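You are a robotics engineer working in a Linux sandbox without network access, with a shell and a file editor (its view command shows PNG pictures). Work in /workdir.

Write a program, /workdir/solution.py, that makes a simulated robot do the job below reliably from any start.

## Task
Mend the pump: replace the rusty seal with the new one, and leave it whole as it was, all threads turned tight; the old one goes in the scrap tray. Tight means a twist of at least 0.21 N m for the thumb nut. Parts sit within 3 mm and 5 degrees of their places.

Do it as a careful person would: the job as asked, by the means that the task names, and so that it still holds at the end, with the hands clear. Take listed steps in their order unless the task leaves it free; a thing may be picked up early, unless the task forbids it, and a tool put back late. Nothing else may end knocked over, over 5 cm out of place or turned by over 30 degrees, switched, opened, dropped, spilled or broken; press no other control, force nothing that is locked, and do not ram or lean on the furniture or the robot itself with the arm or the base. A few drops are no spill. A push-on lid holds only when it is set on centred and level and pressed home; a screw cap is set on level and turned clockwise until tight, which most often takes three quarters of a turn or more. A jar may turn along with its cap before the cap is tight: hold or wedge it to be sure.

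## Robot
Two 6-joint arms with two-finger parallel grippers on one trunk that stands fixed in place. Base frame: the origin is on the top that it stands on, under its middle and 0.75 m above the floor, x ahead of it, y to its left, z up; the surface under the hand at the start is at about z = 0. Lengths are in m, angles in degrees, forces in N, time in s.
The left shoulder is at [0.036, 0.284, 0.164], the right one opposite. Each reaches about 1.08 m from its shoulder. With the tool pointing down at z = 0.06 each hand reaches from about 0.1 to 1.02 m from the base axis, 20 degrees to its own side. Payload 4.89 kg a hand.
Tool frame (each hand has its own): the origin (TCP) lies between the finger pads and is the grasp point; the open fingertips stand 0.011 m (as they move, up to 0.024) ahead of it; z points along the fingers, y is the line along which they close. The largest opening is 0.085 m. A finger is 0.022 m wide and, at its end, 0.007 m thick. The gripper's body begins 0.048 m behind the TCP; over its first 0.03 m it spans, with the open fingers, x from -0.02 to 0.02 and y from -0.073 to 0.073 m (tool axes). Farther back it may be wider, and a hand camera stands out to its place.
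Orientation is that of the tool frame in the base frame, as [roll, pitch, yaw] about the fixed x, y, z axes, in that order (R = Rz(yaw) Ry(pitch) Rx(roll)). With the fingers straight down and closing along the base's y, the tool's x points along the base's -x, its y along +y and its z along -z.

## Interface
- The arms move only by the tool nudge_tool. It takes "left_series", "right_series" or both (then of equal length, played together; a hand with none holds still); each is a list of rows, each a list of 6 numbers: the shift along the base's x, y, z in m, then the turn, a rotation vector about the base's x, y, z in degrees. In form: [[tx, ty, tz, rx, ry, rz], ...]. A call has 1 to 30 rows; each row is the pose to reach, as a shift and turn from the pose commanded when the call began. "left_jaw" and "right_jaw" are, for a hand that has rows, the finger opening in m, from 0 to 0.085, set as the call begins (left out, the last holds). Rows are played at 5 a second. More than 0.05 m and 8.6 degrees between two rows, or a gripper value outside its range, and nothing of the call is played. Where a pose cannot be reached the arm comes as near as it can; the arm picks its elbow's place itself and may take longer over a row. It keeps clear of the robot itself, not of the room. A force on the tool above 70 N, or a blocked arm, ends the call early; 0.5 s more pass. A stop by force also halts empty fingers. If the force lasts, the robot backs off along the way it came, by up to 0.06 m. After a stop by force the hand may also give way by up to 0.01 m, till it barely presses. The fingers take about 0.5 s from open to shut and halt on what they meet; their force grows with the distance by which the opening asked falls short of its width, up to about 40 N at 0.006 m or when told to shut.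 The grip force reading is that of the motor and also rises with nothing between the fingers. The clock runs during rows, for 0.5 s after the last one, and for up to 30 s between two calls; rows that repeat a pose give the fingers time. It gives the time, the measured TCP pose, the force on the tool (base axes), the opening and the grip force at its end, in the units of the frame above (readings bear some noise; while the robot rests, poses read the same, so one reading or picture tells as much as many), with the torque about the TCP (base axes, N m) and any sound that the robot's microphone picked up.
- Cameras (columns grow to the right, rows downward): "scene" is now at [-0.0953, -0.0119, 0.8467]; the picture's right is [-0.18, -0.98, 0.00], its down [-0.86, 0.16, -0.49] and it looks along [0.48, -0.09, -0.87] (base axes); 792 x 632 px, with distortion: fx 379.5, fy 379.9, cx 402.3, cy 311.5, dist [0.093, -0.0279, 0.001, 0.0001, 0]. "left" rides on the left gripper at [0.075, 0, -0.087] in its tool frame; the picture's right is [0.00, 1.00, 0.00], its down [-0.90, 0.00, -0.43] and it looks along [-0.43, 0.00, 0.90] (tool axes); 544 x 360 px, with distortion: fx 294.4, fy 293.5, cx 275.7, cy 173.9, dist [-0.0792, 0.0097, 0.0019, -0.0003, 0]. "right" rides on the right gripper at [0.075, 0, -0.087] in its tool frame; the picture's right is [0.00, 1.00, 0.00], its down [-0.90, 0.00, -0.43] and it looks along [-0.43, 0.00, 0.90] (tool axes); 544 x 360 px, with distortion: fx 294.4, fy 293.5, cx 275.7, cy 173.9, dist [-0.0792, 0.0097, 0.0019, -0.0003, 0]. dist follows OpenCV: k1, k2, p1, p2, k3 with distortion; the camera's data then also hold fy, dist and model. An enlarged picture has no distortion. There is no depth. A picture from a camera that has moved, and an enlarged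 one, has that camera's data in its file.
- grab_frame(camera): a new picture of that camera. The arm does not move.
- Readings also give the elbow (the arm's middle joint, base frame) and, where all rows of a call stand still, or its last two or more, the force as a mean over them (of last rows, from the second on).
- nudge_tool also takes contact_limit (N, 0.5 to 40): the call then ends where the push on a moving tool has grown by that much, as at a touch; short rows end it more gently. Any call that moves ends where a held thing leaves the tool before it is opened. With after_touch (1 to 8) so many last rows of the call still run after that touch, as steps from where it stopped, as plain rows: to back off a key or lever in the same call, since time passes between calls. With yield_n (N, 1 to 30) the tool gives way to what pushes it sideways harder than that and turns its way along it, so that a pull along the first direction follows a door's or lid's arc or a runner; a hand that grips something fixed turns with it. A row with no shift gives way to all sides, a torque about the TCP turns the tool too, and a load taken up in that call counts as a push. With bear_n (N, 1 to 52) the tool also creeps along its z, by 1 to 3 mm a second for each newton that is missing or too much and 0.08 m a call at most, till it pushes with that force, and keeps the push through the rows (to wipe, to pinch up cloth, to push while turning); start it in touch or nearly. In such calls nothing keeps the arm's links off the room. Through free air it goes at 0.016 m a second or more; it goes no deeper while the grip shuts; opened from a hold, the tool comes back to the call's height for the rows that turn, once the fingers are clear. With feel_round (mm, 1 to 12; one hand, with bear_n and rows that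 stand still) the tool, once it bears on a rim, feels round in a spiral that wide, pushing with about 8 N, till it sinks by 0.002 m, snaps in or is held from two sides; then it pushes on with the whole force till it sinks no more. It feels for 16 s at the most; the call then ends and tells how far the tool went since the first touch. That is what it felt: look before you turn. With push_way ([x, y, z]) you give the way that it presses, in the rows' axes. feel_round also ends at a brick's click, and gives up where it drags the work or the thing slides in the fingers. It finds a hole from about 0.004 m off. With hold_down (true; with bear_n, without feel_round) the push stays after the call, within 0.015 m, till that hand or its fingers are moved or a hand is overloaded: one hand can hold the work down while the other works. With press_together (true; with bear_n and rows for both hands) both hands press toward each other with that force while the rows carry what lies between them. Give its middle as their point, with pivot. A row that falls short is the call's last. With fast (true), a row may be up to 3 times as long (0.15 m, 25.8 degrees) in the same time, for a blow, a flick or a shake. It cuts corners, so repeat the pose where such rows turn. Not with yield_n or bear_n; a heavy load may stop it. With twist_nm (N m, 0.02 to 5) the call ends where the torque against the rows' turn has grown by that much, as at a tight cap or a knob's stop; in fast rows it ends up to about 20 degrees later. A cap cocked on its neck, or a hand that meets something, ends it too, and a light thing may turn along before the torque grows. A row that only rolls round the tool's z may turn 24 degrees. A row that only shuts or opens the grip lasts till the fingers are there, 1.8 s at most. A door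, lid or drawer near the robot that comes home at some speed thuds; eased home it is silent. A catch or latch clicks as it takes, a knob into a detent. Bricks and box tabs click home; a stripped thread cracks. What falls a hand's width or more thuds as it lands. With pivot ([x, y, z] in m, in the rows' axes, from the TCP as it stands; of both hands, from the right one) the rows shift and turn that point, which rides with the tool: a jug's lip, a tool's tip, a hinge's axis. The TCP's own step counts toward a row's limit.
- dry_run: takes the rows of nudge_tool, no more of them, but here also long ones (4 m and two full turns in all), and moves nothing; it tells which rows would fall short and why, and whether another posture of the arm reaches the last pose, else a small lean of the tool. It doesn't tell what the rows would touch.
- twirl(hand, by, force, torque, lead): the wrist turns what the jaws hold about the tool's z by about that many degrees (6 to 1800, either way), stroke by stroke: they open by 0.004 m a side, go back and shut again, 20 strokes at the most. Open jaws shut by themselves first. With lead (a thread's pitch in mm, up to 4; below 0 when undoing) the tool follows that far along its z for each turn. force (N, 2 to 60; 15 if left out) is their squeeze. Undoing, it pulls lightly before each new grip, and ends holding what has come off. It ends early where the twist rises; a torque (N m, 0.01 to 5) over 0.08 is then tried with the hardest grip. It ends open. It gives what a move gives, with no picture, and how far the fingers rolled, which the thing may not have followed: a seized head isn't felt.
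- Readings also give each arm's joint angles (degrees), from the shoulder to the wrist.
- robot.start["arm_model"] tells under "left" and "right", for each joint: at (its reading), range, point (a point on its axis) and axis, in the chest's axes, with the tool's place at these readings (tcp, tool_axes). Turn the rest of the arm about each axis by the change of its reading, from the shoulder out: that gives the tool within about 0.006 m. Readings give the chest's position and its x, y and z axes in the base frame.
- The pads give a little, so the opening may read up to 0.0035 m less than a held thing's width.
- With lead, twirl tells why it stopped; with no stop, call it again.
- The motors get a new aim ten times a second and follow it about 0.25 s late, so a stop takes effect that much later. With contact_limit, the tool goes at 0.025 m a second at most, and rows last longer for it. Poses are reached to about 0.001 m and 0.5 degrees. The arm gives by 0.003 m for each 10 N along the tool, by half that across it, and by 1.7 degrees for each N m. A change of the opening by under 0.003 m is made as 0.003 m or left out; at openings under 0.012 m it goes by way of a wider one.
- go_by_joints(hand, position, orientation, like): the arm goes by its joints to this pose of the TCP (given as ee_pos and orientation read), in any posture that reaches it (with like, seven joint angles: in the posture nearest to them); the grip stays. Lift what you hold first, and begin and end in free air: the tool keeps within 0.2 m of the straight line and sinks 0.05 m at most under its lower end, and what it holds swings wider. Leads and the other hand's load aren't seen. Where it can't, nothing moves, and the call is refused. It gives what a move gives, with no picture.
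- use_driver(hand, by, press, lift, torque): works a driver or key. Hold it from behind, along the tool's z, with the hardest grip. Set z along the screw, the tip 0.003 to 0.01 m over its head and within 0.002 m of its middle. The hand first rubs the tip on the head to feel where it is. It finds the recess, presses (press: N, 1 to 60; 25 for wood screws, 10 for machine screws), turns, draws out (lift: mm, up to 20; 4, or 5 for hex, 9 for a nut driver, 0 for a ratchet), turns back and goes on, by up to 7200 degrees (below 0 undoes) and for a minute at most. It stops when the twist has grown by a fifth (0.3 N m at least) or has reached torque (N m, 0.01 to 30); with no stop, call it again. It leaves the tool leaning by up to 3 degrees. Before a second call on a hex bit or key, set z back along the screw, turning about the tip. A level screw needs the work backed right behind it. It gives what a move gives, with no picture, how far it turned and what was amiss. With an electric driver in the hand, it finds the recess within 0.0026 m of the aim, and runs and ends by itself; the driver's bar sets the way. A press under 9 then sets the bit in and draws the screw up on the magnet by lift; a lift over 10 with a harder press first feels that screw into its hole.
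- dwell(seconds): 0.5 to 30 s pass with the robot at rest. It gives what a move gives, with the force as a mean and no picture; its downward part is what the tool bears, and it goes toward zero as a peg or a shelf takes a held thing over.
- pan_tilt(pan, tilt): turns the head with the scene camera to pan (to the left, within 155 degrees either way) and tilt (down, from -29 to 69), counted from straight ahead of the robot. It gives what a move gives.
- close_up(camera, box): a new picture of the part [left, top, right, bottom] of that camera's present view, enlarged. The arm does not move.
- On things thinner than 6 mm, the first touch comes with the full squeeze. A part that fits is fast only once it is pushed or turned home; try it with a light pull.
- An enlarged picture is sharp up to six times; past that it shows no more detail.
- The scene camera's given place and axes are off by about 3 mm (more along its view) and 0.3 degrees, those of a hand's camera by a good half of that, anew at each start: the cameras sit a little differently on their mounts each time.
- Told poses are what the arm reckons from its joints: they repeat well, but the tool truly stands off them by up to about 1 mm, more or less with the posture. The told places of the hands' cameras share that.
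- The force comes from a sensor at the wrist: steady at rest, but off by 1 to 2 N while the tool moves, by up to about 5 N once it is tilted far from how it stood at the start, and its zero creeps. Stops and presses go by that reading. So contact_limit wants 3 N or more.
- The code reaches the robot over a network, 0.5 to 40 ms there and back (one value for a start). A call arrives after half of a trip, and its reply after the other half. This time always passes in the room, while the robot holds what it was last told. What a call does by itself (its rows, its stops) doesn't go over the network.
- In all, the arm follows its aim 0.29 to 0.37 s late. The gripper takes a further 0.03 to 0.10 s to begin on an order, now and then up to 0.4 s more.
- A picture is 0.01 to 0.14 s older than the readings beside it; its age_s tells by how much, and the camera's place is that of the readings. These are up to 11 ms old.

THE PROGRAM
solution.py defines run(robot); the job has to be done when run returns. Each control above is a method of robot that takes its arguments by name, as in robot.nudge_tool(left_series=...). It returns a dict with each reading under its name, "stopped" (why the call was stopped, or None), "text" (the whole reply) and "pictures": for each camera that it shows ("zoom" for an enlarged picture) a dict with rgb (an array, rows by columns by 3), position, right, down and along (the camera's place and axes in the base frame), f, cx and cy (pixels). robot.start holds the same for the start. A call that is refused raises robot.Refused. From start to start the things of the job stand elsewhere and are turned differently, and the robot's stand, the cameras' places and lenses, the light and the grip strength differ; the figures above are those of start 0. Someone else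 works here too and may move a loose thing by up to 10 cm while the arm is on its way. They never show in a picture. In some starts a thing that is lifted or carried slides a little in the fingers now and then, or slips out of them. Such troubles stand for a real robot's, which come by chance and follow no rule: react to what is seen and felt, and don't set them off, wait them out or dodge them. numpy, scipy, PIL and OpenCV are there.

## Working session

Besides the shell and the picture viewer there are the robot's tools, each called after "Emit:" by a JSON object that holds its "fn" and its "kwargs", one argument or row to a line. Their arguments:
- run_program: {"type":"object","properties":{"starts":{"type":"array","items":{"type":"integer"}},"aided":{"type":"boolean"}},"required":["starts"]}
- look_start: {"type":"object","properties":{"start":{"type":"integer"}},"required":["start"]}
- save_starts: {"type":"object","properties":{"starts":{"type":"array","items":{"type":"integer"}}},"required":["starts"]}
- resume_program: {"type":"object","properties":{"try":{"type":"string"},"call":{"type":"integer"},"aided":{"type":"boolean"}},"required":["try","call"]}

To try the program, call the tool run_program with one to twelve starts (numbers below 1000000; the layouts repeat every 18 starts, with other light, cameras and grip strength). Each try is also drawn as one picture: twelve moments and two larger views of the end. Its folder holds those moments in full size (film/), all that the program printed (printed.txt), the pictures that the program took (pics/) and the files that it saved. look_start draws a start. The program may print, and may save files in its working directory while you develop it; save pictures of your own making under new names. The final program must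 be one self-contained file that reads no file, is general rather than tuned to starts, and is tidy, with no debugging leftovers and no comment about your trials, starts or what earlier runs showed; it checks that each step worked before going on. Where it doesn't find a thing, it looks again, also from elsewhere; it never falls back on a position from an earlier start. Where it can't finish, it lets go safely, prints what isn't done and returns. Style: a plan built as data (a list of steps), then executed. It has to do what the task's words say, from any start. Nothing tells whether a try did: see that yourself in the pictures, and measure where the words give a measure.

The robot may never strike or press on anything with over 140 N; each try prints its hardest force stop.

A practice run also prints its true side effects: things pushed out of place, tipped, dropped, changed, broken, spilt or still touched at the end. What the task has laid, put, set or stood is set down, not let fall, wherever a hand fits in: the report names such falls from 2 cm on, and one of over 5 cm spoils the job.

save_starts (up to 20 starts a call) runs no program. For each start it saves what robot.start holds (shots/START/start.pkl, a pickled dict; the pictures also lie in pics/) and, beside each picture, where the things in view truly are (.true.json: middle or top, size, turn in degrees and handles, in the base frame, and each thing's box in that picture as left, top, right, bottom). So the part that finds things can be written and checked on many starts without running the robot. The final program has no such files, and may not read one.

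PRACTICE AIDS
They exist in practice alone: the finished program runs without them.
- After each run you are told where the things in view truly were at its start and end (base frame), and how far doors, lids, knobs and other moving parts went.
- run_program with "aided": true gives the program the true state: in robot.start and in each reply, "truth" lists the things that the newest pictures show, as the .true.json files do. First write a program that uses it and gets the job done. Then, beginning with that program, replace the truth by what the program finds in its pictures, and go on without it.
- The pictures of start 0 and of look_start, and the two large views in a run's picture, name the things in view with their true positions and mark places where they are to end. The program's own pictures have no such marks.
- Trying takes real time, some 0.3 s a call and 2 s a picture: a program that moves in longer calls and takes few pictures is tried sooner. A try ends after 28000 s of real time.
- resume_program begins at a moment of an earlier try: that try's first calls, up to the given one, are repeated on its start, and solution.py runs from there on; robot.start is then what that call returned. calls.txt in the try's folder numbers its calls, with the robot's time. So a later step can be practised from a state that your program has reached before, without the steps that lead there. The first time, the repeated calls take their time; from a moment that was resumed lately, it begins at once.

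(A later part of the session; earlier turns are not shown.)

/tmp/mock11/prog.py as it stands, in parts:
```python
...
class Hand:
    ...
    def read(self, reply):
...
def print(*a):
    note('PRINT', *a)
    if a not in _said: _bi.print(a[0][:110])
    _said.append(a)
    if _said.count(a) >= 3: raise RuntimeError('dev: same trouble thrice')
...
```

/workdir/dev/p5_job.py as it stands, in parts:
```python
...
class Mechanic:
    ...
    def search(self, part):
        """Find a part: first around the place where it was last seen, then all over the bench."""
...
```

```bash
cd /workdir; cat > dev/drops.py <<'E'
import sys,re,glob
for r in sorted(sum((glob.glob(f'/workdir/runs/{a}_*') for a in sys.argv[1:]),[])):
    L=open(r+'/log.txt').read().split('\n'); pump=None; print('==',r[-3:])
    idx=[i for i,l in enumerate(L) if 'slipped out' in l and l.startswith('PRINT') and 'SKIP' not in l]
    for n,i in enumerate(idx):
        pump=[re.search(r'\[(\S+), (\S+)\]',l).groups() for l in L[:i] if l.startswith('   pump True')][-1]
        inj=[l for l in L[max(i-6,0):i] if l.startswith('INJECT')]
        name=re.search(r'the ([a-z 0-9]+) slipped',L[i].split(': ')[-1])[1]
        seg=L[i+1:idx[n+1] if n+1<len(idx) else None]
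        task=L[i][6:].split(':')[0]
        end=next((k for k,l in enumerate(seg) if l.startswith('STEP') and task not in l),len(seg)); seg=seg[:end]
        t=next((re.search(r'TRUE.*',l)[0] for l in seg if 'confirm '+name in l and 'TRUE' in l),'')
        c=next((re.search(r'\[.*?\] tilt \S+',l)[0] for l in seg if 'confirm '+name+' True' in l),'')
        pr=[l.split(': ')[-1].replace('the '+name,'') if 'SKIP' not in l else 'SKIP' for l in seg if l.startswith('PRINT')]
        at=re.search(r'\[.*',inj[0])[0] if inj else 'REAL'
        print(' ',name,'at',at.replace(', ',' '),'pump',*[p[:3] for p in pump],'->',c.replace(', ',' '),t.replace(', ',' ').split(' yaw')[0],sorted(set(pr)))
E
python dev/drops.py 017
```

```text
== 396
  nut 3 at [275.5 -56.2 222.0] pump 144 99. -> [273.6 -56.8 0.0] tilt 0.0 TRUE [0.274 -0.056 0.008] tilt 0 []
  diffuser at [209.9 0.2 246.3] pump 144 98. -> [317.5 -71.9 21.6] tilt 179.5  ['SKIP', 'the fingers cannot get at ']
  impeller at [198.0 4.8 231.2] pump 144 99. -> [201.1 -8.4 19.9] tilt 179.4 TRUE [0.202 -0.007 0.01] tilt 180 ['SKIP', 'the fingers cannot get at ']
  shaft cap at [190.6 40.4 206.7] pump 144 99. -> [142.1 -4.1 13.7] tilt 179.8 TRUE [0.143 -0.003 0.007] tilt 180 []
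  shaft cap at [282.2 -81.8 55.9] pump 144 99. -> [299.4 -84.1 -0.2] tilt 9.5 TRUE [0.299 -0.084 0.007] tilt 0 [' is not where it was']
== 398
  impeller at REAL pump 194 99. -> [194.4 99.7 136.7] tilt 0.2 TRUE [0.195 0.1 0.147] tilt 0 []
  new seal at [194.7 99.8 161.1] pump 194 99. -> [194.5 99.5 125.1] tilt 0.7 TRUE [0.195 0.1 0.131] tilt 0 ['the held thing left the tool; the commanded pose is now the measured one)']
  shaft cap at [287.2 -51.4 206.3] pump 194 99. -> [287.2 -51.8 0.0] tilt 0.0 TRUE [0.288 -0.052 0.007] tilt 0 []
  nut 3 at REAL pump 195 99. -> [332.9 -107.7 0.0] tilt 0.0 TRUE [0.333 -0.107 0.008] tilt 0 []
  nut 3 at [191.4 21.2 231.6] pump 195 99. -> [57.4 44.9 13.8] tilt 92.3 TRUE [0.05 0.041 0.013] tilt 90 ['SKIP', 'the fingers cannot get at ']
== 399
  impeller at [220.7 79.7 236.4] pump 194 149 -> [372.5 144.7 19.6] tilt 179.2  ['SKIP', 'the fingers cannot get at ']
  rusty seal at [194.8 150.1 169.8] pump 194 149 -> [194.7 149.8 124.8] tilt 0.3 TRUE [0.091 -0.117 0.01] tilt 0 []
  diffuser at [266.8 -22.8 256.1] pump 194 149 -> [266.5 -23.2 0.0] tilt 0.0  []
  cover at [417.9 1.3 281.6] pump 194 149 -> [422.4 -0.5 0.0] tilt 0.0  []
  nut 1 at REAL pump 194 149 -> [335.3 -25.8 0.0] tilt 0.0  []
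  nut 2 at [322.3 -146.5 222.1] pump 194 149 -> [321.5 -146.5 0.0] tilt 0.0  []
== 401
  nut 3 at REAL pump 195 99. -> [164.3 45.9 168.6] tilt 1.4 TRUE [0.164 0.046 0.177] tilt 0 []
  diffuser at [195.0 99.4 221.7] pump 195 99. -> [194.9 99.3 146.9] tilt 0.1 TRUE [0.195 0.099 0.158] tilt 0 []
  shaft cap at [369.7 -34.0 212.1] pump 195 99. -> [369.3 -34.1 0.0] tilt 0.0 TRUE [0.369 -0.034 0.007] tilt 0 []
  impeller at [224.5 -11.7 237.3] pump 195 99. -> [82.6 0.6 20.2] tilt 179.6 TRUE [0.082 0.001 0.01] tilt 180 ['SKIP', 'the fingers cannot get at ']
  rusty seal at [195.0 99.6 165.9] pump 195 99. -> [195.0 99.4 124.9] tilt 0.4 TRUE [0.195 0.1 0.131] tilt 0 []
  rusty seal at [195.6 98.0 224.8] pump 195 99. -> [195.3 99.6 124.9] tilt 0.6 TRUE [0.195 0.1 0.131] tilt 0 []
== 404
  diffuser at [194.7 100.0 183.7] pump 194 99. -> [195.1 99.6 147.1] tilt 0.1 TRUE [0.195 0.1 0.158] tilt 0 []
  shaft cap at [294.2 40.9 213.0] pump 194 100 -> [294.3 40.3 0.0] tilt 0.0 TRUE [0.294 0.041 0.007] tilt 0 []
  impeller at [194.6 100.0 237.2] pump 194 100 -> [194.3 100.0 137.2] tilt 0.0 TRUE [0.195 0.1 0.147] tilt 0 []
  rusty seal at [197.7 63.4 225.6] pump 194 100 ->  TRUE [0.202 0.081 0.131] tilt 180 ['SKIP']
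  new seal at [431.3 -156.3 206.6] pump 194 99. -> [397.5 -99.0 12.0] tilt 89.8 TRUE [0.401 -0.104 0.012] tilt 90 [' did not go into its place', 'SKIP']
== 405
  cover at REAL pump 194 98. -> [403.2 11.6 0.0] tilt 0.0 TRUE [0.412 0.017 0.022] tilt 0 []
  diffuser at [229.6 35.5 247.2] pump 194 98. -> [242.1 -123.8 21.7] tilt 179.7  ['SKIP', 'the fingers cannot get at ']
  new seal at [111.9 -54.3 231.0] pump 194 98. -> [111.3 -55.1 0.0] tilt 0.0 TRUE [0.345 -0.209 0.006] tilt 0 ['something is in the way of ']
  nut 1 at REAL pump 194 98. -> [350.0 -65.3 0.0] tilt 0.0 TRUE [0.351 -0.064 0.008] tilt 0 []
== 406
  nut 1 at [276.3 65.1 221.7] pump 195 99. -> [276.5 65.8 0.0] tilt 0.0 TRUE [0.276 0.066 0.008] tilt 0 []
  nut 2 at [202.6 80.5 246.2] pump 195 99. -> [264.8 -33.5 0.0] tilt 0.0 TRUE [0.265 -0.033 0.008] tilt 0 []
  nut 3 at [188.6 23.1 221.6] pump 194 99. -> [112.5 17.3 16.3] tilt 175.7 TRUE [0.113 0.017 0.008] tilt 180 [' is not where it was']
  nut 3 at [203.0 -51.3 147.0] pump 195 99. -> [224.1 -46.9 0.0] tilt 0.0 TRUE [0.224 -0.047 0.008] tilt 0 []
  cover at [194.7 98.7 241.3] pump 195 99. -> [194.9 100.6 153.4] tilt 0.1 TRUE [0.204 0.101 0.176] tilt 0 []
  nut 2 at REAL pump 195 100 -> [368.3 -95.4 0.0] tilt 0.0 TRUE [0.368 -0.095 0.008] tilt 0 [' did not go into its place']
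  nut 2 at REAL pump 195 100 -> [348.9 -71.3 0.0] tilt 0.0 TRUE [0.349 -0.071 0.008] tilt 0 []
== 407
  nut 2 at [114.9 104.3 194.7] pump 145 50. -> [115.2 104.5 168.8] tilt 1.5 TRUE [0.114 0.104 0.177] tilt 0 []
  diffuser at [288.8 -15.9 247.0] pump 145 50. -> [282.4 -8.4 0.0] tilt 0.0 TRUE [0.281 -0.009 0.011] tilt 0 []
  new seal at [180.1 44.8 231.4] pump 145 50. ->  TRUE [0.163 0.044 0.131] tilt 180 ['SKIP']
  shaft cap at [257.1 -26.4 206.2] pump 146 50. -> [259.5 -27.6 0.0] tilt 0.0 TRUE [0.258 -0.028 0.007] tilt 0 []
  nut 2 at REAL pump 146 50. -> [322.4 -145.6 0.0] tilt 0.0 TRUE [0.321 -0.146 0.008] tilt 0 []
== 409
  nut 2 at [255.4 2.5 246.8] pump 195 149 -> [255.7 1.9 0.0] tilt 0.0 TRUE [0.254 0.002 0.008] tilt 0 []
  impeller at [234.4 44.9 236.6] pump 196 149 -> [237.7 20.9 20.1] tilt 179.5 TRUE [0.237 0.021 0.01] tilt 180 ['SKIP', 'the fingers cannot get at ']
  nut 2 at [282.1 -54.2 256.0] pump 196 150 -> [272.8 -101.1 0.0] tilt 0.0 TRUE [0.272 -0.101 0.008] tilt 0 []
== 410
  nut 3 at [237.8 -91.5 221.2] pump 145 -0. -> [237.8 -92.2 0.0] tilt 0.0 TRUE [0.237 -0.092 0.008] tilt 0 []
  cover at [244.0 -51.8 279.0] pump 145 -0. -> [422.5 -121.9 10.1] tilt 8.6 TRUE [0.424 -0.114 0.033] tilt 9 []
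  diffuser at [145.1 -0.6 178.7] pump 145 -0. -> [144.3 -0.1 146.8] tilt 0.2 TRUE [0.144 0.0 0.158] tilt 0 []
  diffuser at [370.8 -1.9 49.9] pump 145 -0. -> [370.6 -1.5 0.0] tilt 0.0 TRUE [0.37 -0.001 0.011] tilt 0 []
== 411
  nut 2 at REAL pump 194 149 -> [163.7 203.3 168.7] tilt 1.0 TRUE [0.164 0.204 0.177] tilt 0 []
  nut 3 at [177.5 79.6 222.0] pump 194 149 -> [302.2 -10.2 15.9] tilt 179.4 TRUE [0.302 -0.01 0.008] tilt 180 []
  diffuser at [194.7 150.0 167.6] pump 194 149 -> [194.4 149.8 146.9] tilt 0.1 TRUE [0.195 0.15 0.158] tilt 0 []
  impeller at [272.7 -60.0 236.9] pump 194 149 -> [282.4 -70.0 0.0] tilt 0.0 TRUE [0.283 -0.07 0.01] tilt 0 []
  nut 1 at REAL pump 194 149 -> [378.2 -90.5 13.2] tilt 90.1 TRUE [0.384 -0.085 0.013] tilt 90 []
  nut 1 at [367.8 -98.2 231.5] pump 194 149 -> [368.0 -99.0 0.0] tilt 0.0 TRUE [0.368 -0.099 0.008] tilt 0 []
  nut 1 at REAL pump 194 149 -> [368.4 -96.3 0.0] tilt 0.0 TRUE [0.369 -0.096 0.008] tilt 0 []
  nut 2 at [295.7 -87.2 256.6] pump 194 149 -> [289.9 -130.5 15.8] tilt 178.8 TRUE [0.29 -0.132 0.008] tilt 179 []
== 412
  nut 1 at [273.1 29.5 221.7] pump 195 50. -> [315.8 -223.3 15.7] tilt 179.0 TRUE [0.315 -0.223 0.008] tilt 180 []
  nut 2 at [283.8 -25.1 246.2] pump 195 50. -> [284.2 -25.0 0.0] tilt 0.0 TRUE [0.283 -0.025 0.008] tilt 0 []
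  nut 2 at [283.6 -24.5 23.5] pump 195 50. -> [284.4 -24.6 0.0] tilt 0.0 TRUE [0.283 -0.025 0.008] tilt 0 []
  nut 2 at [283.7 -23.9 45.1] pump 195 50. -> [284.5 -24.6 0.0] tilt 0.0 TRUE [0.283 -0.025 0.008] tilt 0 []
  cover at [230.5 -16.5 279.0] pump 195 50. -> [260.4 -83.0 42.5] tilt 135.7 TRUE [0.277 -0.071 0.033] tilt 136 ['SKIP', 'the fingers cannot get at ']
```

```bash
cd /workdir; ls; ls dev; wc -l dev/p*.py; cat dev/build.sh
```

```text
__pycache__
dev
pics
runs
shots
solution.py
start0
v
build.sh
cap.py
drops.py
e1.py
e2.py
e3.py
e4.py
e5.py
e6.py
e7.py
e8.py
ed.py
ev.py
harness.py
inject.py
lg.py
lib0.py
m008.py
mast.py
mock.py
mont.py
noinject.py
p1_geom.py
p2_vision.py
p3_hand.py
p4_bench.py
p5_job.py
plain.py
replay.py
stats.py
t1.py
t10.py
t11.py
t12.py
t13.py
t14.py
t15.py
t2.py
t3.py
t4.py
t5.py
t6.py
t7.py
t8.py
t9.py
t_geom.py
tight.py
tr.sh
trace.py
vis.py
  266 dev/p1_geom.py
  311 dev/p2_vision.py
  135 dev/p3_hand.py
  285 dev/p4_bench.py
  603 dev/p5_job.py
    6 dev/plain.py
 1606 total
#!/bin/bash
# build.sh [extra footer files]  -> solution.py
cd /workdir; cat dev/p1_geom.py dev/p2_vision.py dev/p3_hand.py dev/p4_bench.py dev/p5_job.py "$@" > solution.py
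```

```bash
cd /workdir; cat dev/p1_geom.py dev/p2_vision.py
```

```text
"""Mend the pump: strip it, scrap the rusty seal, fit the new one and build the pump up again.

Lengths are in metres and angles in degrees, in the robot's base frame unless stated.
"""
import contextlib
import heapq
import itertools
from dataclasses import dataclass, field

import cv2
import numpy as np
from scipy.spatial.transform import Rotation

UP = np.array([0.0, 0.0, 1.0])


class Trouble(Exception):
    """Something could not be done."""


class NoWay(Trouble):
    """The arm cannot get to where it should; it has not moved."""


# ---------------------------------------------------------------- geometry

def unit(v):
    return v / np.maximum(np.linalg.norm(v, axis=-1, keepdims=True), 1e-12)


def wrap(angle, period=360.0):
    return (angle + period / 2) % period - period / 2


def heading(angle):
    """Level unit vector(s) at that azimuth."""
    a = np.radians(angle)
    return np.stack([np.cos(a), np.sin(a), np.zeros_like(a)], -1)


def azimuth(v):
    return np.degrees(np.arctan2(v[..., 1], v[..., 0]))


def turn(rotvec):
    return Rotation.from_rotvec(rotvec, degrees=True).as_matrix()


def turn_between(a, b):
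    """Rotation vector that takes orientation a to orientation b."""
    return Rotation.from_matrix(b @ a.T).as_rotvec(degrees=True)


def swing(a, b):
    """Smallest rotation that takes direction a to direction b."""
    axis = np.cross(a, b)
    if np.linalg.norm(axis) < 1e-9:
        return np.eye(3) if a @ b > 0 else turn(180 * unit(np.cross(a, [0.6, 0.8, 0.1])))
    return turn(unit(axis) * np.degrees(np.arctan2(np.linalg.norm(axis), a @ b)))


def tool_down(yaw, lean=0.0):
    """Tool pointing down with its camera towards azimuth yaw; lean tips the wrist that way."""
    x, y = heading(yaw), heading(yaw - 90.0)
    return turn(-lean * y) @ np.stack([x, y, -UP], 1)


def at_height(p, z):
    return np.array([p[0], p[1], z], float)


def gap_xy(a, b):
    return float(np.hypot(a[0] - b[0], a[1] - b[1]))


@dataclass
class Pose:
    p: np.ndarray
    R: np.ndarray = field(default_factory=lambda: np.eye(3))

    def __mul__(self, other):
        return Pose(self.p + self.R @ other.p, self.R @ other.R)

    def inverse(self):
        return Pose(-self.R.T @ self.p, self.R.T)

    def apply(self, points):
        return np.asarray(points) @ self.R.T + self.p

    def shifted(self, d):
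        return Pose(self.p + d, self.R)

    def backed(self, distance):
        """The pose drawn back along its own z."""
        return self.shifted(-distance * self.R[:, 2])

    @property
    def yaw(self):
        return float(azimuth(self.R[:, 0]))

    @property
    def tilt(self):
        return float(np.degrees(np.arccos(np.clip(self.R[2, 2], -1, 1))))


def standing(p, yaw=0.0):
    return Pose(np.array(p, float), turn(yaw * UP))


# An obstacle is a function that gives the signed distance of points from a solid.

def outside(excess):
    return np.linalg.norm(np.maximum(excess, 0), axis=-1) + np.minimum(excess.max(-1), 0)


def corners(low, high):
    return np.array(list(itertools.product(*zip(low, high))), float)


def solid_box(pose, low, high):
    middle, half = (np.array(high) + low) / 2, (np.array(high) - low) / 2
    return lambda P: outside(np.abs((P - pose.p) @ pose.R - middle) - half)


def rings_mm(*rows):
    """A shape: upright rings, one a row, each as x, y, outer radius, bore radius, bottom and top."""
    return np.array(rows, float).reshape(-1, 6) / 1000


def solid_rings(shape, pose):
    x, y, radius, bore, low, high = shape.T

    def distance(P):
        Q = ((P - pose.p) @ pose.R)[..., None, :]
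        r = np.hypot(Q[..., 0] - x, Q[..., 1] - y)
        across = np.maximum(r - radius, np.where(bore > 0, bore - r, -1))
        return outside(np.stack([across, np.maximum(low - Q[..., 2], Q[..., 2] - high)], -1)).min(-1)
    return distance


def rod_distance(P, a, b, radius):
    along = np.clip(((P - a) * (b - a)).sum(-1) / ((b - a) ** 2).sum(-1), 0, 1)
    return np.linalg.norm(P - a - along[..., None] * (b - a), axis=-1) - radius


def solid_rod(a, b, radius):
    return lambda P: rod_distance(P, np.asarray(a), np.asarray(b), radius)


TRAY = (-0.06, -0.05, 0), (0.06, 0.05, 0.028)


def solid_tray(pose):
    outer = solid_box(pose, *TRAY)
    hollow = solid_box(pose, (-0.055, -0.045, 0.004), (0.055, 0.045, 1))
    return lambda P: np.maximum(outer(P), -hollow(P))


def solid_easel(pose):
    """The leaflet: a board that leans back from its front edge, whose right end is at pose."""
    def distance(P):
        x, y, z = np.moveaxis((P - pose.p) @ pose.R, -1, 0)
        return np.maximum.reduce([0.574 * z - 0.819 * x, z - 0.27, -y, y - 0.43, x - 0.2])
    return distance


MAST = [solid_rings(rings_mm((0, 0, 48, 0, 0, 90)), standing([0, 0, 0])),
        solid_box(standing([0, 0, 0]), (-0.12, -0.027, 0.085), (0.071, 0.027, 0.118)),
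        solid_rod((0, 0, 0.11), (-0.15, 0, 0.75), 0.02)]


# ---------------------------------------------------------------- the arms' shape

def tip_reach(gap):
    """How far the fingertips stand ahead of the TCP at that opening."""
    return float(np.interp(gap, [0.0, 0.02, 0.04, 0.06, 0.085], [0.024, 0.0235, 0.022, 0.0185, 0.011]))


def gripper_balls(gap):
    """Balls (x, y, z, radius), in tool axes, that wrap the fingers, the gripper and its camera."""
    tip, half = tip_reach(gap), gap / 2
    balls = [(0, 0, z, 0.042) for z in (-0.11, -0.135, -0.16, -0.185)]
    balls += [(0.078, 0, -0.099, 0.022), (0.052, 0, -0.112, 0.018), (0, 0, -0.085, 0.028)]
    for side in (-1, 1):
        for x in (-0.007, 0.007):
            balls += [(x, side * (half + 0.0035), tip - 0.004, 0.004),
                      (x, side * (half + 0.006), tip - 0.013, 0.007),
                      (x * 0.7, side * (half + 0.009), tip - 0.028, 0.010)]
        balls += [(0, side * (half + 0.013), tip - 0.046, 0.016),
                  (0, side * (half / 2 + 0.032), tip - 0.067, 0.02),
                  (0, side * (half / 3 + 0.042), tip - 0.088, 0.02)]
    return np.array(balls)


class ArmShape:
    """Kinematics and bulk of one arm, with its elbow up."""
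    UPPER, FORE, SIDE, WRIST, TOOL, SHOULDER_Z = 0.425, 0.392, 0.134, 0.1, 0.2422, 0.164

    def __init__(self, start, side):
        self.sign = 1.0 if side == "right" else -1.0
        self.base = at_height(start["arm_model"][side]["point"][0], self.SHOULDER_Z)

    def axes(self, p, z):
        """The arm's forward and sideways directions, and the axis of its last joint but one."""
        d = p - self.TOOL * z - self.base
        radius = np.maximum(np.hypot(d[..., 0], d[..., 1]), self.SIDE + 1e-6)
        forward = heading(azimuth(d) - self.sign * np.degrees(np.arcsin(self.SIDE / radius)))
        aside = self.sign * np.cross(UP, forward)
        return forward, aside, self.sign * unit(np.cross(z, aside))

    def roll(self, pose):
        """Angle of the last joint about the tool's z; zero is the middle of its range."""
        z, home = pose.R[:, 2], -self.axes(pose.p, pose.R[:, 2])[2]
        return float(np.degrees(np.arctan2(np.cross(home, pose.R[:, 0]) @ z, home @ pose.R[:, 0])))

    def rolled(self, p, z, roll):
        x = turn(roll * z) @ -self.axes(p, z)[2]
        return Pose(p, np.stack([x, np.cross(z, x), z], 1))

    def links(self, p, z):
        """For tool places p and directions z: the links as rods, and whether the arm gets there."""
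        forward, aside, axis = self.axes(p, z)
        wrist3 = p - self.TOOL * z
        wrist2 = wrist3 - self.WRIST * axis
        wrist1 = wrist2 - 0.127 * aside
        out, up = ((wrist1 - self.base) * forward).sum(-1), wrist1[..., 2] - self.SHOULDER_Z
        span = np.hypot(out, up)
        spread = (self.UPPER ** 2 + span ** 2 - self.FORE ** 2) / (2 * self.UPPER * span)
        lean = np.arctan2(out, up) - np.arccos(np.clip(spread, -1, 1))
        elbow = self.base + self.UPPER * (np.sin(lean)[..., None] * forward + np.cos(lean)[..., None] * UP)
        base = np.broadcast_to(self.base, elbow.shape)
        rods = [(base - 0.15 * UP, base + 0.01 * UP, 0.066),
                (base, base + 0.15 * aside, 0.06),
                (base + 0.138 * aside, elbow + 0.138 * aside, 0.05),
                (elbow, elbow + 0.15 * aside, 0.06),
                (elbow, wrist1, 0.04),
                (wrist1 - 0.012 * aside, wrist2, 0.042),
                (wrist2 - 0.02 * axis, wrist3, 0.042),
                (wrist3 - 0.02 * z, wrist3 + 0.06 * z, 0.042)]
        return rods, (span > 0.125) & (span < 0.8) & (out > 0.02) & (np.abs((z * aside).sum(-1)) < 0.95)

    def solids(self, pose, gap):
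        rods, _ = self.links(pose.p, pose.R[:, 2])
        reach = max(0.05 + gap / 3, 0.1)
        return [solid_rod(*rod) for rod in rods] + [solid_rod(*pose.apply([[0, 0, -0.1], [0, 0, -0.07]]), reach)]

    def clearance(self, poses, gap, obstacles, load=None):
        """For each tool pose, the room between the arm and the bench, the obstacles or itself.

        The fingers are guided more finely than the rest, so their room counts five times over.
        """
        p, R = np.array([q.p for q in poses]), np.array([q.R for q in poses])
        rods, reachable = self.links(p, R[:, :, 2])
        balls = gripper_balls(gap) if load is None else np.vstack([gripper_balls(gap), load])
        hand = p[:, None] + np.einsum("nij,kj->nki", R, balls[:, :3])
        points, radii = [hand], [balls[:, 3]]
        for (a, b, radius), count in zip(rods[1:], (3, 7, 3, 9, 4, 4, 3)):
            points.append(a[:, None] + np.linspace(0, 1, count)[:, None] * (b - a)[:, None])
            radii.append(np.full(count, radius))
        points, radii = np.concatenate(points, 1), np.concatenate(radii)
        distance = np.min([points[..., 2]] + [solid(points) for solid in obstacles], 0)
        least = np.where(reachable, ((distance - radii) * np.where(radii < 0.011, 5, 1)).min(1), -1.0)
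        for a, b, radius in rods[:5]:
            least = np.minimum(least, (rod_distance(hand, a[:, None], b[:, None], radius) - balls[:, 3]).min(1))
        return least



# ---------------------------------------------------------------- pictures

# Colours, as ranges of log(red / green), log(blue / green) and brightness.
COLOURS = {"teal": ((-1.2, -0.1, 20), (-0.25, 0.3, 150)),
           "blue": ((-1.5, 0.38, 25), (-0.2, 2.0, 255)),
           "brass": ((0.0, -4.0, 25), (0.6, -0.5, 255)),
           "red": ((0.7, -0.6, 25), (3.0, 0.3, 255)),
           "rust": ((0.31, -0.5, 35), (0.65, -0.12, 170)),
           "white": ((-0.09, -0.18, 70), (0.1, 0.1, 255)),
           "dark": ((-0.25, -0.3, 0), (0.25, 0.35, 62))}
WOOD = np.array([0.17, -0.29])          # the bench's tint in plain light


class View:
    """A picture of a hand's camera. seat is the camera's told pose on the tool, mount its correction."""

    def __init__(self, picture, seat, mount, gap):
        self.image = cv2.GaussianBlur(np.asarray(picture["rgb"], np.float32), (0, 0), 0.9)
        self.focal = np.array([picture["f"], picture.get("fy", picture["f"])], float)
        self.middle = np.array([picture["cx"], picture["cy"]], float)
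        self.dist = np.array(picture.get("dist", np.zeros(5)), float)
        axes = Rotation.from_matrix(np.array([picture[k] for k in ("right", "down", "along")], float).T)
        told = Pose(np.array(picture["position"], float), axes.as_matrix())
        self.camera, self.tool, self.gap = told * mount, told * seat.inverse(), gap
        logs = np.log(self.image + 4)
        self.tints = np.dstack([logs[..., 0] - logs[..., 1], logs[..., 2] - logs[..., 1], self.image.mean(-1)])

    def mask(self, colour):
        return cv2.inRange(self.tints, *COLOURS[colour]).astype(np.float32) / 255

    def project(self, P):
        Q = (P - self.camera.p) @ self.camera.R
        x, y = np.moveaxis(np.clip(Q[..., :2] / np.maximum(Q[..., 2:], 1e-6), -1.6, 1.6), -1, 0)
        (k1, k2, p1, p2, k3), r2 = self.dist, x * x + y * y
        scale = 1 + r2 * (k1 + r2 * (k2 + r2 * k3))
        bent = np.stack([x * scale + 2 * p1 * x * y + p2 * (r2 + 2 * x * x),
                         y * scale + 2 * p2 * x * y + p1 * (r2 + 2 * y * y)], -1)
        return bent * self.focal + self.middle

    def sample(self, image, P):
        """The image's values where the points, in rows and columns, show in the picture."""
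        u, v = np.moveaxis(self.project(P).astype(np.float32), -1, 0)
        return cv2.remap(image, u, v, cv2.INTER_LINEAR, borderMode=cv2.BORDER_REPLICATE)

    def bench_tint(self):
        """The commonest tint before the robot."""
        cells = patch(0.05, 0.55, -0.6, 0.6, 0.008)
        return np.median(self.sample(self.tints, cells)[self.shows(cells)], 0)

    def pixel_size(self, p):
        return float(np.linalg.norm(p - self.camera.p) / self.focal[0])

    def apart_from(self, things, margin=0.004):
        """A mask of the picture without the things, each given by points on its hull."""
        mask = np.ones(self.image.shape[:2], np.float32)
        for points in things:
            hull = cv2.convexHull(np.rint(self.project(points)).astype(np.int32))
            cv2.fillConvexPoly(mask, hull, 0)
            cv2.polylines(mask, [hull], True, 0, 1 + int(2 * margin / self.pixel_size(points.mean(0))))
        return mask

    def shows(self, P):
        """Which points lie within the picture and not behind a finger."""
        uv = self.project(P)
        seen = ((uv > 2) & (uv < np.array(self.image.shape[1::-1]) - 3)).all(-1)
        seen &= (P - self.camera.p) @ self.camera.R[:, 2] > 0.02
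        local = self.tool.inverse()
        eye, Q = local.apply(self.camera.p), local.apply(P)
        for back in np.arange(0.0, 0.072, 0.004):
            t = (tip_reach(self.gap) - back - eye[2]) / np.maximum(Q[..., 2] - eye[2], 1e-6)
            x, y = np.abs(eye[0] + t * (Q[..., 0] - eye[0])), np.abs(eye[1] + t * (Q[..., 1] - eye[1]))
            half_width, inner, outer = ((0.012, self.gap / 2, self.gap / 2 + 0.009 + 0.45 * back) if back < 0.04
                                        else (0.022, self.gap / 2 * (0.09 - back) / 0.05, 0.085))
            seen &= ~((t < 1) & (x < half_width) & (y > inner) & (y < outer))
        return seen


# ---------------------------------------------------------------- round things and their edges

def behind(shape, P, eye, skin=0.0004):
    """Which points the shape hides from the eye; all in the shape's own frame."""
    x, y, radius, bore, low, high = shape.T
    way = eye - P
    rise = np.where(np.abs(way[:, 2:]) < 1e-9, 1e-9, way[:, 2:])
    t0, t1 = np.sort(np.clip([(low + skin - P[:, 2:]) / rise, (high - skin - P[:, 2:]) / rise], 0, 1), 0)
    px, py, wx, wy = P[:, :1] - x, P[:, 1:2] - y, way[:, :1], way[:, 1:2]
    nearest = np.clip(-(px * wx + py * wy) / (wx * wx + wy * wy + 1e-12), t0, t1)
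    r0, r1, r_least = (np.hypot(px + t * wx, py + t * wy) for t in (t0, t1, nearest))
    return ((t1 > t0) & (r_least < radius - skin) & (np.maximum(r0, r1) > np.where(bore > 0, bore + skin, 0))).any(1)


def outline(shape, eye, spacing=0.0022):
    """Points on the shape's edges as seen from the eye, and the edges' directions there."""
    circles = [(x, y, r, z) for x, y, *radii, low, high in shape for r in radii for z in (low, high) if r > 0]
    points, directions = [], []
    for x, y, r, z in (circle for circle in circles if circles.count(circle) == 1):
        out = heading(np.linspace(0, 360, int(2 * np.pi * r / spacing) + 8, endpoint=False))
        points.append(r * out + (x, y, z))
        directions.append(np.cross(UP, out))
    for x, y, radius, _, low, high in shape:
        centre = np.array([x, y, 0.0])
        if gap_xy(eye, centre) > radius:
            flank = azimuth(eye - centre) + np.degrees(np.arccos(radius / gap_xy(eye, centre))) * np.array([-1, 1])
            for z in np.arange(low + spacing / 2, high, spacing):
                points.append(centre + radius * heading(flank) + z * UP)
                directions.append(np.array([UP, UP]))
    return np.concatenate(points), np.concatenate(directions)


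def in_sight(view, P, bodies):
    """Which points show in the view, clear of the bodies, given as (shape, pose)."""
    seen = view.shows(P)
    for shape, pose in bodies:
        local = pose.inverse()
        seen[seen] = ~behind(shape, local.apply(P[seen]), local.apply(view.camera.p))
    return seen


def visible_edges(view, shape, pose, others=()):
    """The edge points that show in the view, and at each the direction across the edge."""
    points, directions = outline(shape, pose.inverse().apply(view.camera.p))
    P = pose.apply(points)
    across = np.cross(unit(P - view.camera.p), directions @ pose.R.T)
    seen = in_sight(view, P, [(shape, pose), *others]) & (np.linalg.norm(across, axis=1) > 0.25)
    return P[seen], unit(across[seen])


def contrast(a, b):
    """How unlike two colours are; a change of hue counts for more than one of brightness."""
    d = a - b
    grey = d.mean(-1)
    return np.sqrt(grey ** 2 + 2.5 * ((d - grey[..., None]) ** 2).sum(-1))


def edge_offsets(view, P, across, reach):
    """How far from each point the picture has its edge, and how distinct that is, from 0 to 1."""
    pixel = view.pixel_size(P.mean(0))
    step = max(pixel / 2, reach / 12)
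    s = np.arange(-int(max(reach, 1.5 * pixel) / step) - 3, int(max(reach, 1.5 * pixel) / step) + 4) * step
    colours = view.sample(view.image, P[:, None] + s[:, None] * across[:, None])
    slope = contrast(colours[:, 4:], colours[:, :-4]) / (colours.mean((1, 2))[:, None] + 25)
    s, rows = s[2:-2], np.arange(len(P))
    inner = slope[:, 1:-1]
    peaks = np.where((inner >= slope[:, :-2]) & (inner > slope[:, 2:]), inner, 0)
    best = np.argmax(np.sqrt(peaks) / (1 + (s[1:-1] / s[-1]) ** 2), 1)
    before, at, after = (slope[rows, best + k] for k in range(3))
    offset = s[best + 1] + step * np.clip(0.5 * (before - after) / np.minimum(before - 2 * at + after, -1e-9), -1, 1)
    return offset, np.clip((peaks[rows, best] - 0.025) / 0.06, 0, 1)


@dataclass
class Fit:
    """Where a shape's edges agree best with the pictures, and how many of them do in each."""
    pose: Pose
    matched: list
    counts: list
    mount: Pose

    @property
    def share(self):
        return sum(self.matched) / max(sum(self.counts), 30)

    @property
    def worst(self):
        """The share in the view that agrees least, of those that show a good part of the shape."""
        return min([self.share] + [m / n for m, n in zip(self.matched, self.counts) if n > 0.5 * max(self.counts)])


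def fit_edges(views, shape, pose, slack, others=(), axes=np.eye(3), reaches=(2, 1.2, 0.7, 0.5, 0.4), mount_slack=(0, 0)):
    """Move the shape till its edges lie on those in the views.

    slack is how far it may be expected to be off, as a shift (m) and a turn (degrees) along and about
    the axes. With mount_slack (m, degrees) the camera's seat on the hand is corrected as well.
    """
    sigma = np.r_[slack[:3], np.radians(slack[3:]), [mount_slack[0]] * 3, [np.radians(mount_slack[1])] * 3]
    total, mount, lift = np.zeros(12), Pose(np.zeros(3)), shape[:, 4:].mean() * UP
    for reach in np.array(reaches) / 1000:
        pivot, rows, offsets, weights, matched, counts = pose.apply(lift), [], [], [], [], []
        for view in views:
            P, N = visible_edges(view, shape, pose, others)
            if len(P) < 5:
                continue
            offset, distinct = edge_offsets(view, P, N, reach)
            tolerance = max(reach / 2, 0.7 * view.pixel_size(pivot))
            eye = view.camera
            rows.append(np.hstack([N @ axes, np.cross(P - pivot, N) @ axes, -N @ eye.R, -np.cross(P - eye.p, N) @ eye.R]))
            offsets.append(offset)
            weights.append(distinct / tolerance ** 2)
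            matched.append(float((distinct * np.exp(-0.5 * (offset / (1.5 * tolerance)) ** 2)).sum()))
            counts.append(len(P))
        if not rows:
            break
        J, offset, weight = np.vstack(rows) * sigma, np.concatenate(offsets), np.concatenate(weights)
        step = np.zeros(12)
        for _ in range(4):
            w = 0.3 * weight / (1 + weight * (offset - J @ step) ** 2)
            step = np.linalg.solve(J.T @ (J * w[:, None]) + np.eye(12), J.T @ (w * offset) - total)
        total += step
        shift, spin, eye_shift, eye_spin = (step * sigma).reshape(4, 3)
        rotation = turn(np.degrees(axes @ spin))
        pose = Pose(pivot + axes @ shift + rotation @ (pose.p - pivot), rotation @ pose.R)
        if any(mount_slack):
            change = Pose(eye_shift, turn(np.degrees(eye_spin)))
            mount = mount * change
            for view in views:
                view.camera = view.camera * change
    return Fit(pose, matched, counts, mount)


def edge_scores(views, shape, pose, shifts, blur, others=()):
    """For each shift of the shape, how well its edges agree with the views, to within the blur."""
    scores, count = np.zeros(len(shifts)), 0
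    for view in views:
        P, N = (values[::1 + int(blur / 0.0022)] for values in visible_edges(view, shape, pose, others))
        if len(P):
            image = cv2.GaussianBlur(view.image, (0, 0), max(0.5 * blur / view.pixel_size(pose.p), 0.3))
            a, b = (view.sample(image, shifts[:, None] + P + side * 0.7 * blur * N) for side in (-1, 1))
            scores += np.tanh(contrast(a, b) / (0.3 * (a + b).mean(-1) / 2 + 8)).sum(1)
            count += len(P)
    return scores / max(count, 30)


def grid(radius, step, first=np.array([1.0, 0, 0]), second=np.array([0, 1.0, 0])):
    """Points of a square grid that lie within the radius."""
    s = np.arange(-int(radius / step), int(radius / step) + 1) * step
    points = (s[:, None, None] * first + s[None, :, None] * second).reshape(-1, 3)
    return points[np.linalg.norm(points, axis=1) <= radius]


def ball(radius, step):
    """Points of a cubic grid that lie within the radius."""
    points = np.concatenate([grid(radius, step) + k * step * UP for k in range(-int(radius / step), int(radius / step) + 1)])
    return points[np.linalg.norm(points, axis=1) <= radius]


def attitudes(symmetry):
    """Orientations, spread evenly, of a thing that looks the same after that turn about its z."""
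    for tilt in np.arange(0.0, 181.0, 18.0):
        for way in np.linspace(0, 360, max(round(20 * np.sin(np.radians(tilt))), 1), endpoint=False):
            for yaw in np.arange(-symmetry / 2, symmetry / 2 or 1, 30.0):
                yield turn(tilt * heading(way)) @ turn(yaw * UP)


def patch(x0, x1, y0, y1, step=0.003):
    """Points that fill a level rectangle."""
    x, y = np.meshgrid(np.arange(x0, x1, step) + step / 2, np.arange(y0, y1, step) + step / 2, indexing="ij")
    return np.stack([x, y, np.zeros_like(x)], -1)


def annulus(inner, outer):
    points = grid(outer, (outer - inner) / 5)
    return points[np.linalg.norm(points, axis=1) >= inner]


# ---------------------------------------------------------------- finding things by their colours

def blocked(P, eye, solids, margin=0.004):
    """Which points lie in a solid or behind one, as seen from the eye."""
    rise = np.r_[np.arange(0.0, 0.06, 0.008), np.arange(0.06, 0.3, 0.02)]
    Q = P[:, None] + np.minimum(rise / (eye[2] - P[:, 2:]), 0.8)[..., None] * (eye - P)[:, None]
    return np.any([(distance(Q) < margin).any(1) for distance in solids], 0)


class Chart:
    """Views laid flat on a level grid."""

    def __init__(self, views, bounds, step):
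        self.views, self.step, self.cells = views, step, patch(*bounds, step)

    def layer(self, colour, z, known=(), alike=()):
        """The share of the views that show the colour at each cell.

        A view does not count where known solids hide the cell, or where it shows one of the things alike.
        """
        P = self.cells + z * UP
        total, count = np.zeros(P.shape[:2], np.float32), np.zeros(P.shape[:2], np.float32)
        for view in self.views:
            seen, mask = view.shows(P) & (view.sample(view.apart_from(alike), P) > 0.5), view.sample(view.mask(colour), P)
            if known:
                near = seen & (cv2.dilate(total + mask, np.ones((3, 3))) > 0)
                seen[near] = ~blocked(P[near], view.camera.p, known)
            total, count = total + mask * seen, count + seen
        return total / np.maximum(count, 1)

    def bare(self):
        """The cells at which some view shows the bare bench."""
        bare = np.zeros(self.cells.shape[:2], bool)
        for view in self.views:
            seen, tints, usual = view.shows(self.cells), view.sample(view.tints, self.cells), view.bench_tint()
            bare |= seen & (np.abs(tints - usual)[..., :2] < (0.06, 0.085)).all(-1) & (tints[..., 2] > 0.55 * usual[2])
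        return cv2.medianBlur(bare.astype(np.uint8), 3) > 0

    def match(self, marks, yaws=(0.0,)):
        """How well a pattern fits at each cell, and at which yaw. A mark is (layer, points, weight)."""
        scores = np.zeros((len(yaws), *self.cells.shape[:2]), np.float32)
        for score, yaw in zip(scores, yaws):
            for layer, points, weight in marks:
                cells = np.rint(points.reshape(-1, 3) @ turn(yaw * UP).T / self.step).astype(int)[:, :2]
                half = np.abs(cells).max(0)
                kernel = np.zeros(2 * half + 1, np.float32)
                np.add.at(kernel, tuple((cells + half).T), weight / len(cells))
                score += cv2.filter2D(layer, -1, kernel, borderType=cv2.BORDER_CONSTANT)
        return scores.max(0), np.asarray(yaws)[scores.argmax(0)]

    def best(self, marks, yaws=(0.0,), allowed=True):
        """The pose at which a pattern fits best, and its score."""
        scores, yaws = self.match(marks, yaws)
        cell = np.unravel_index(np.argmax(np.where(allowed, scores, -np.inf)), scores.shape)
        return standing(self.cells[cell], yaws[cell]), float(scores[cell])
```

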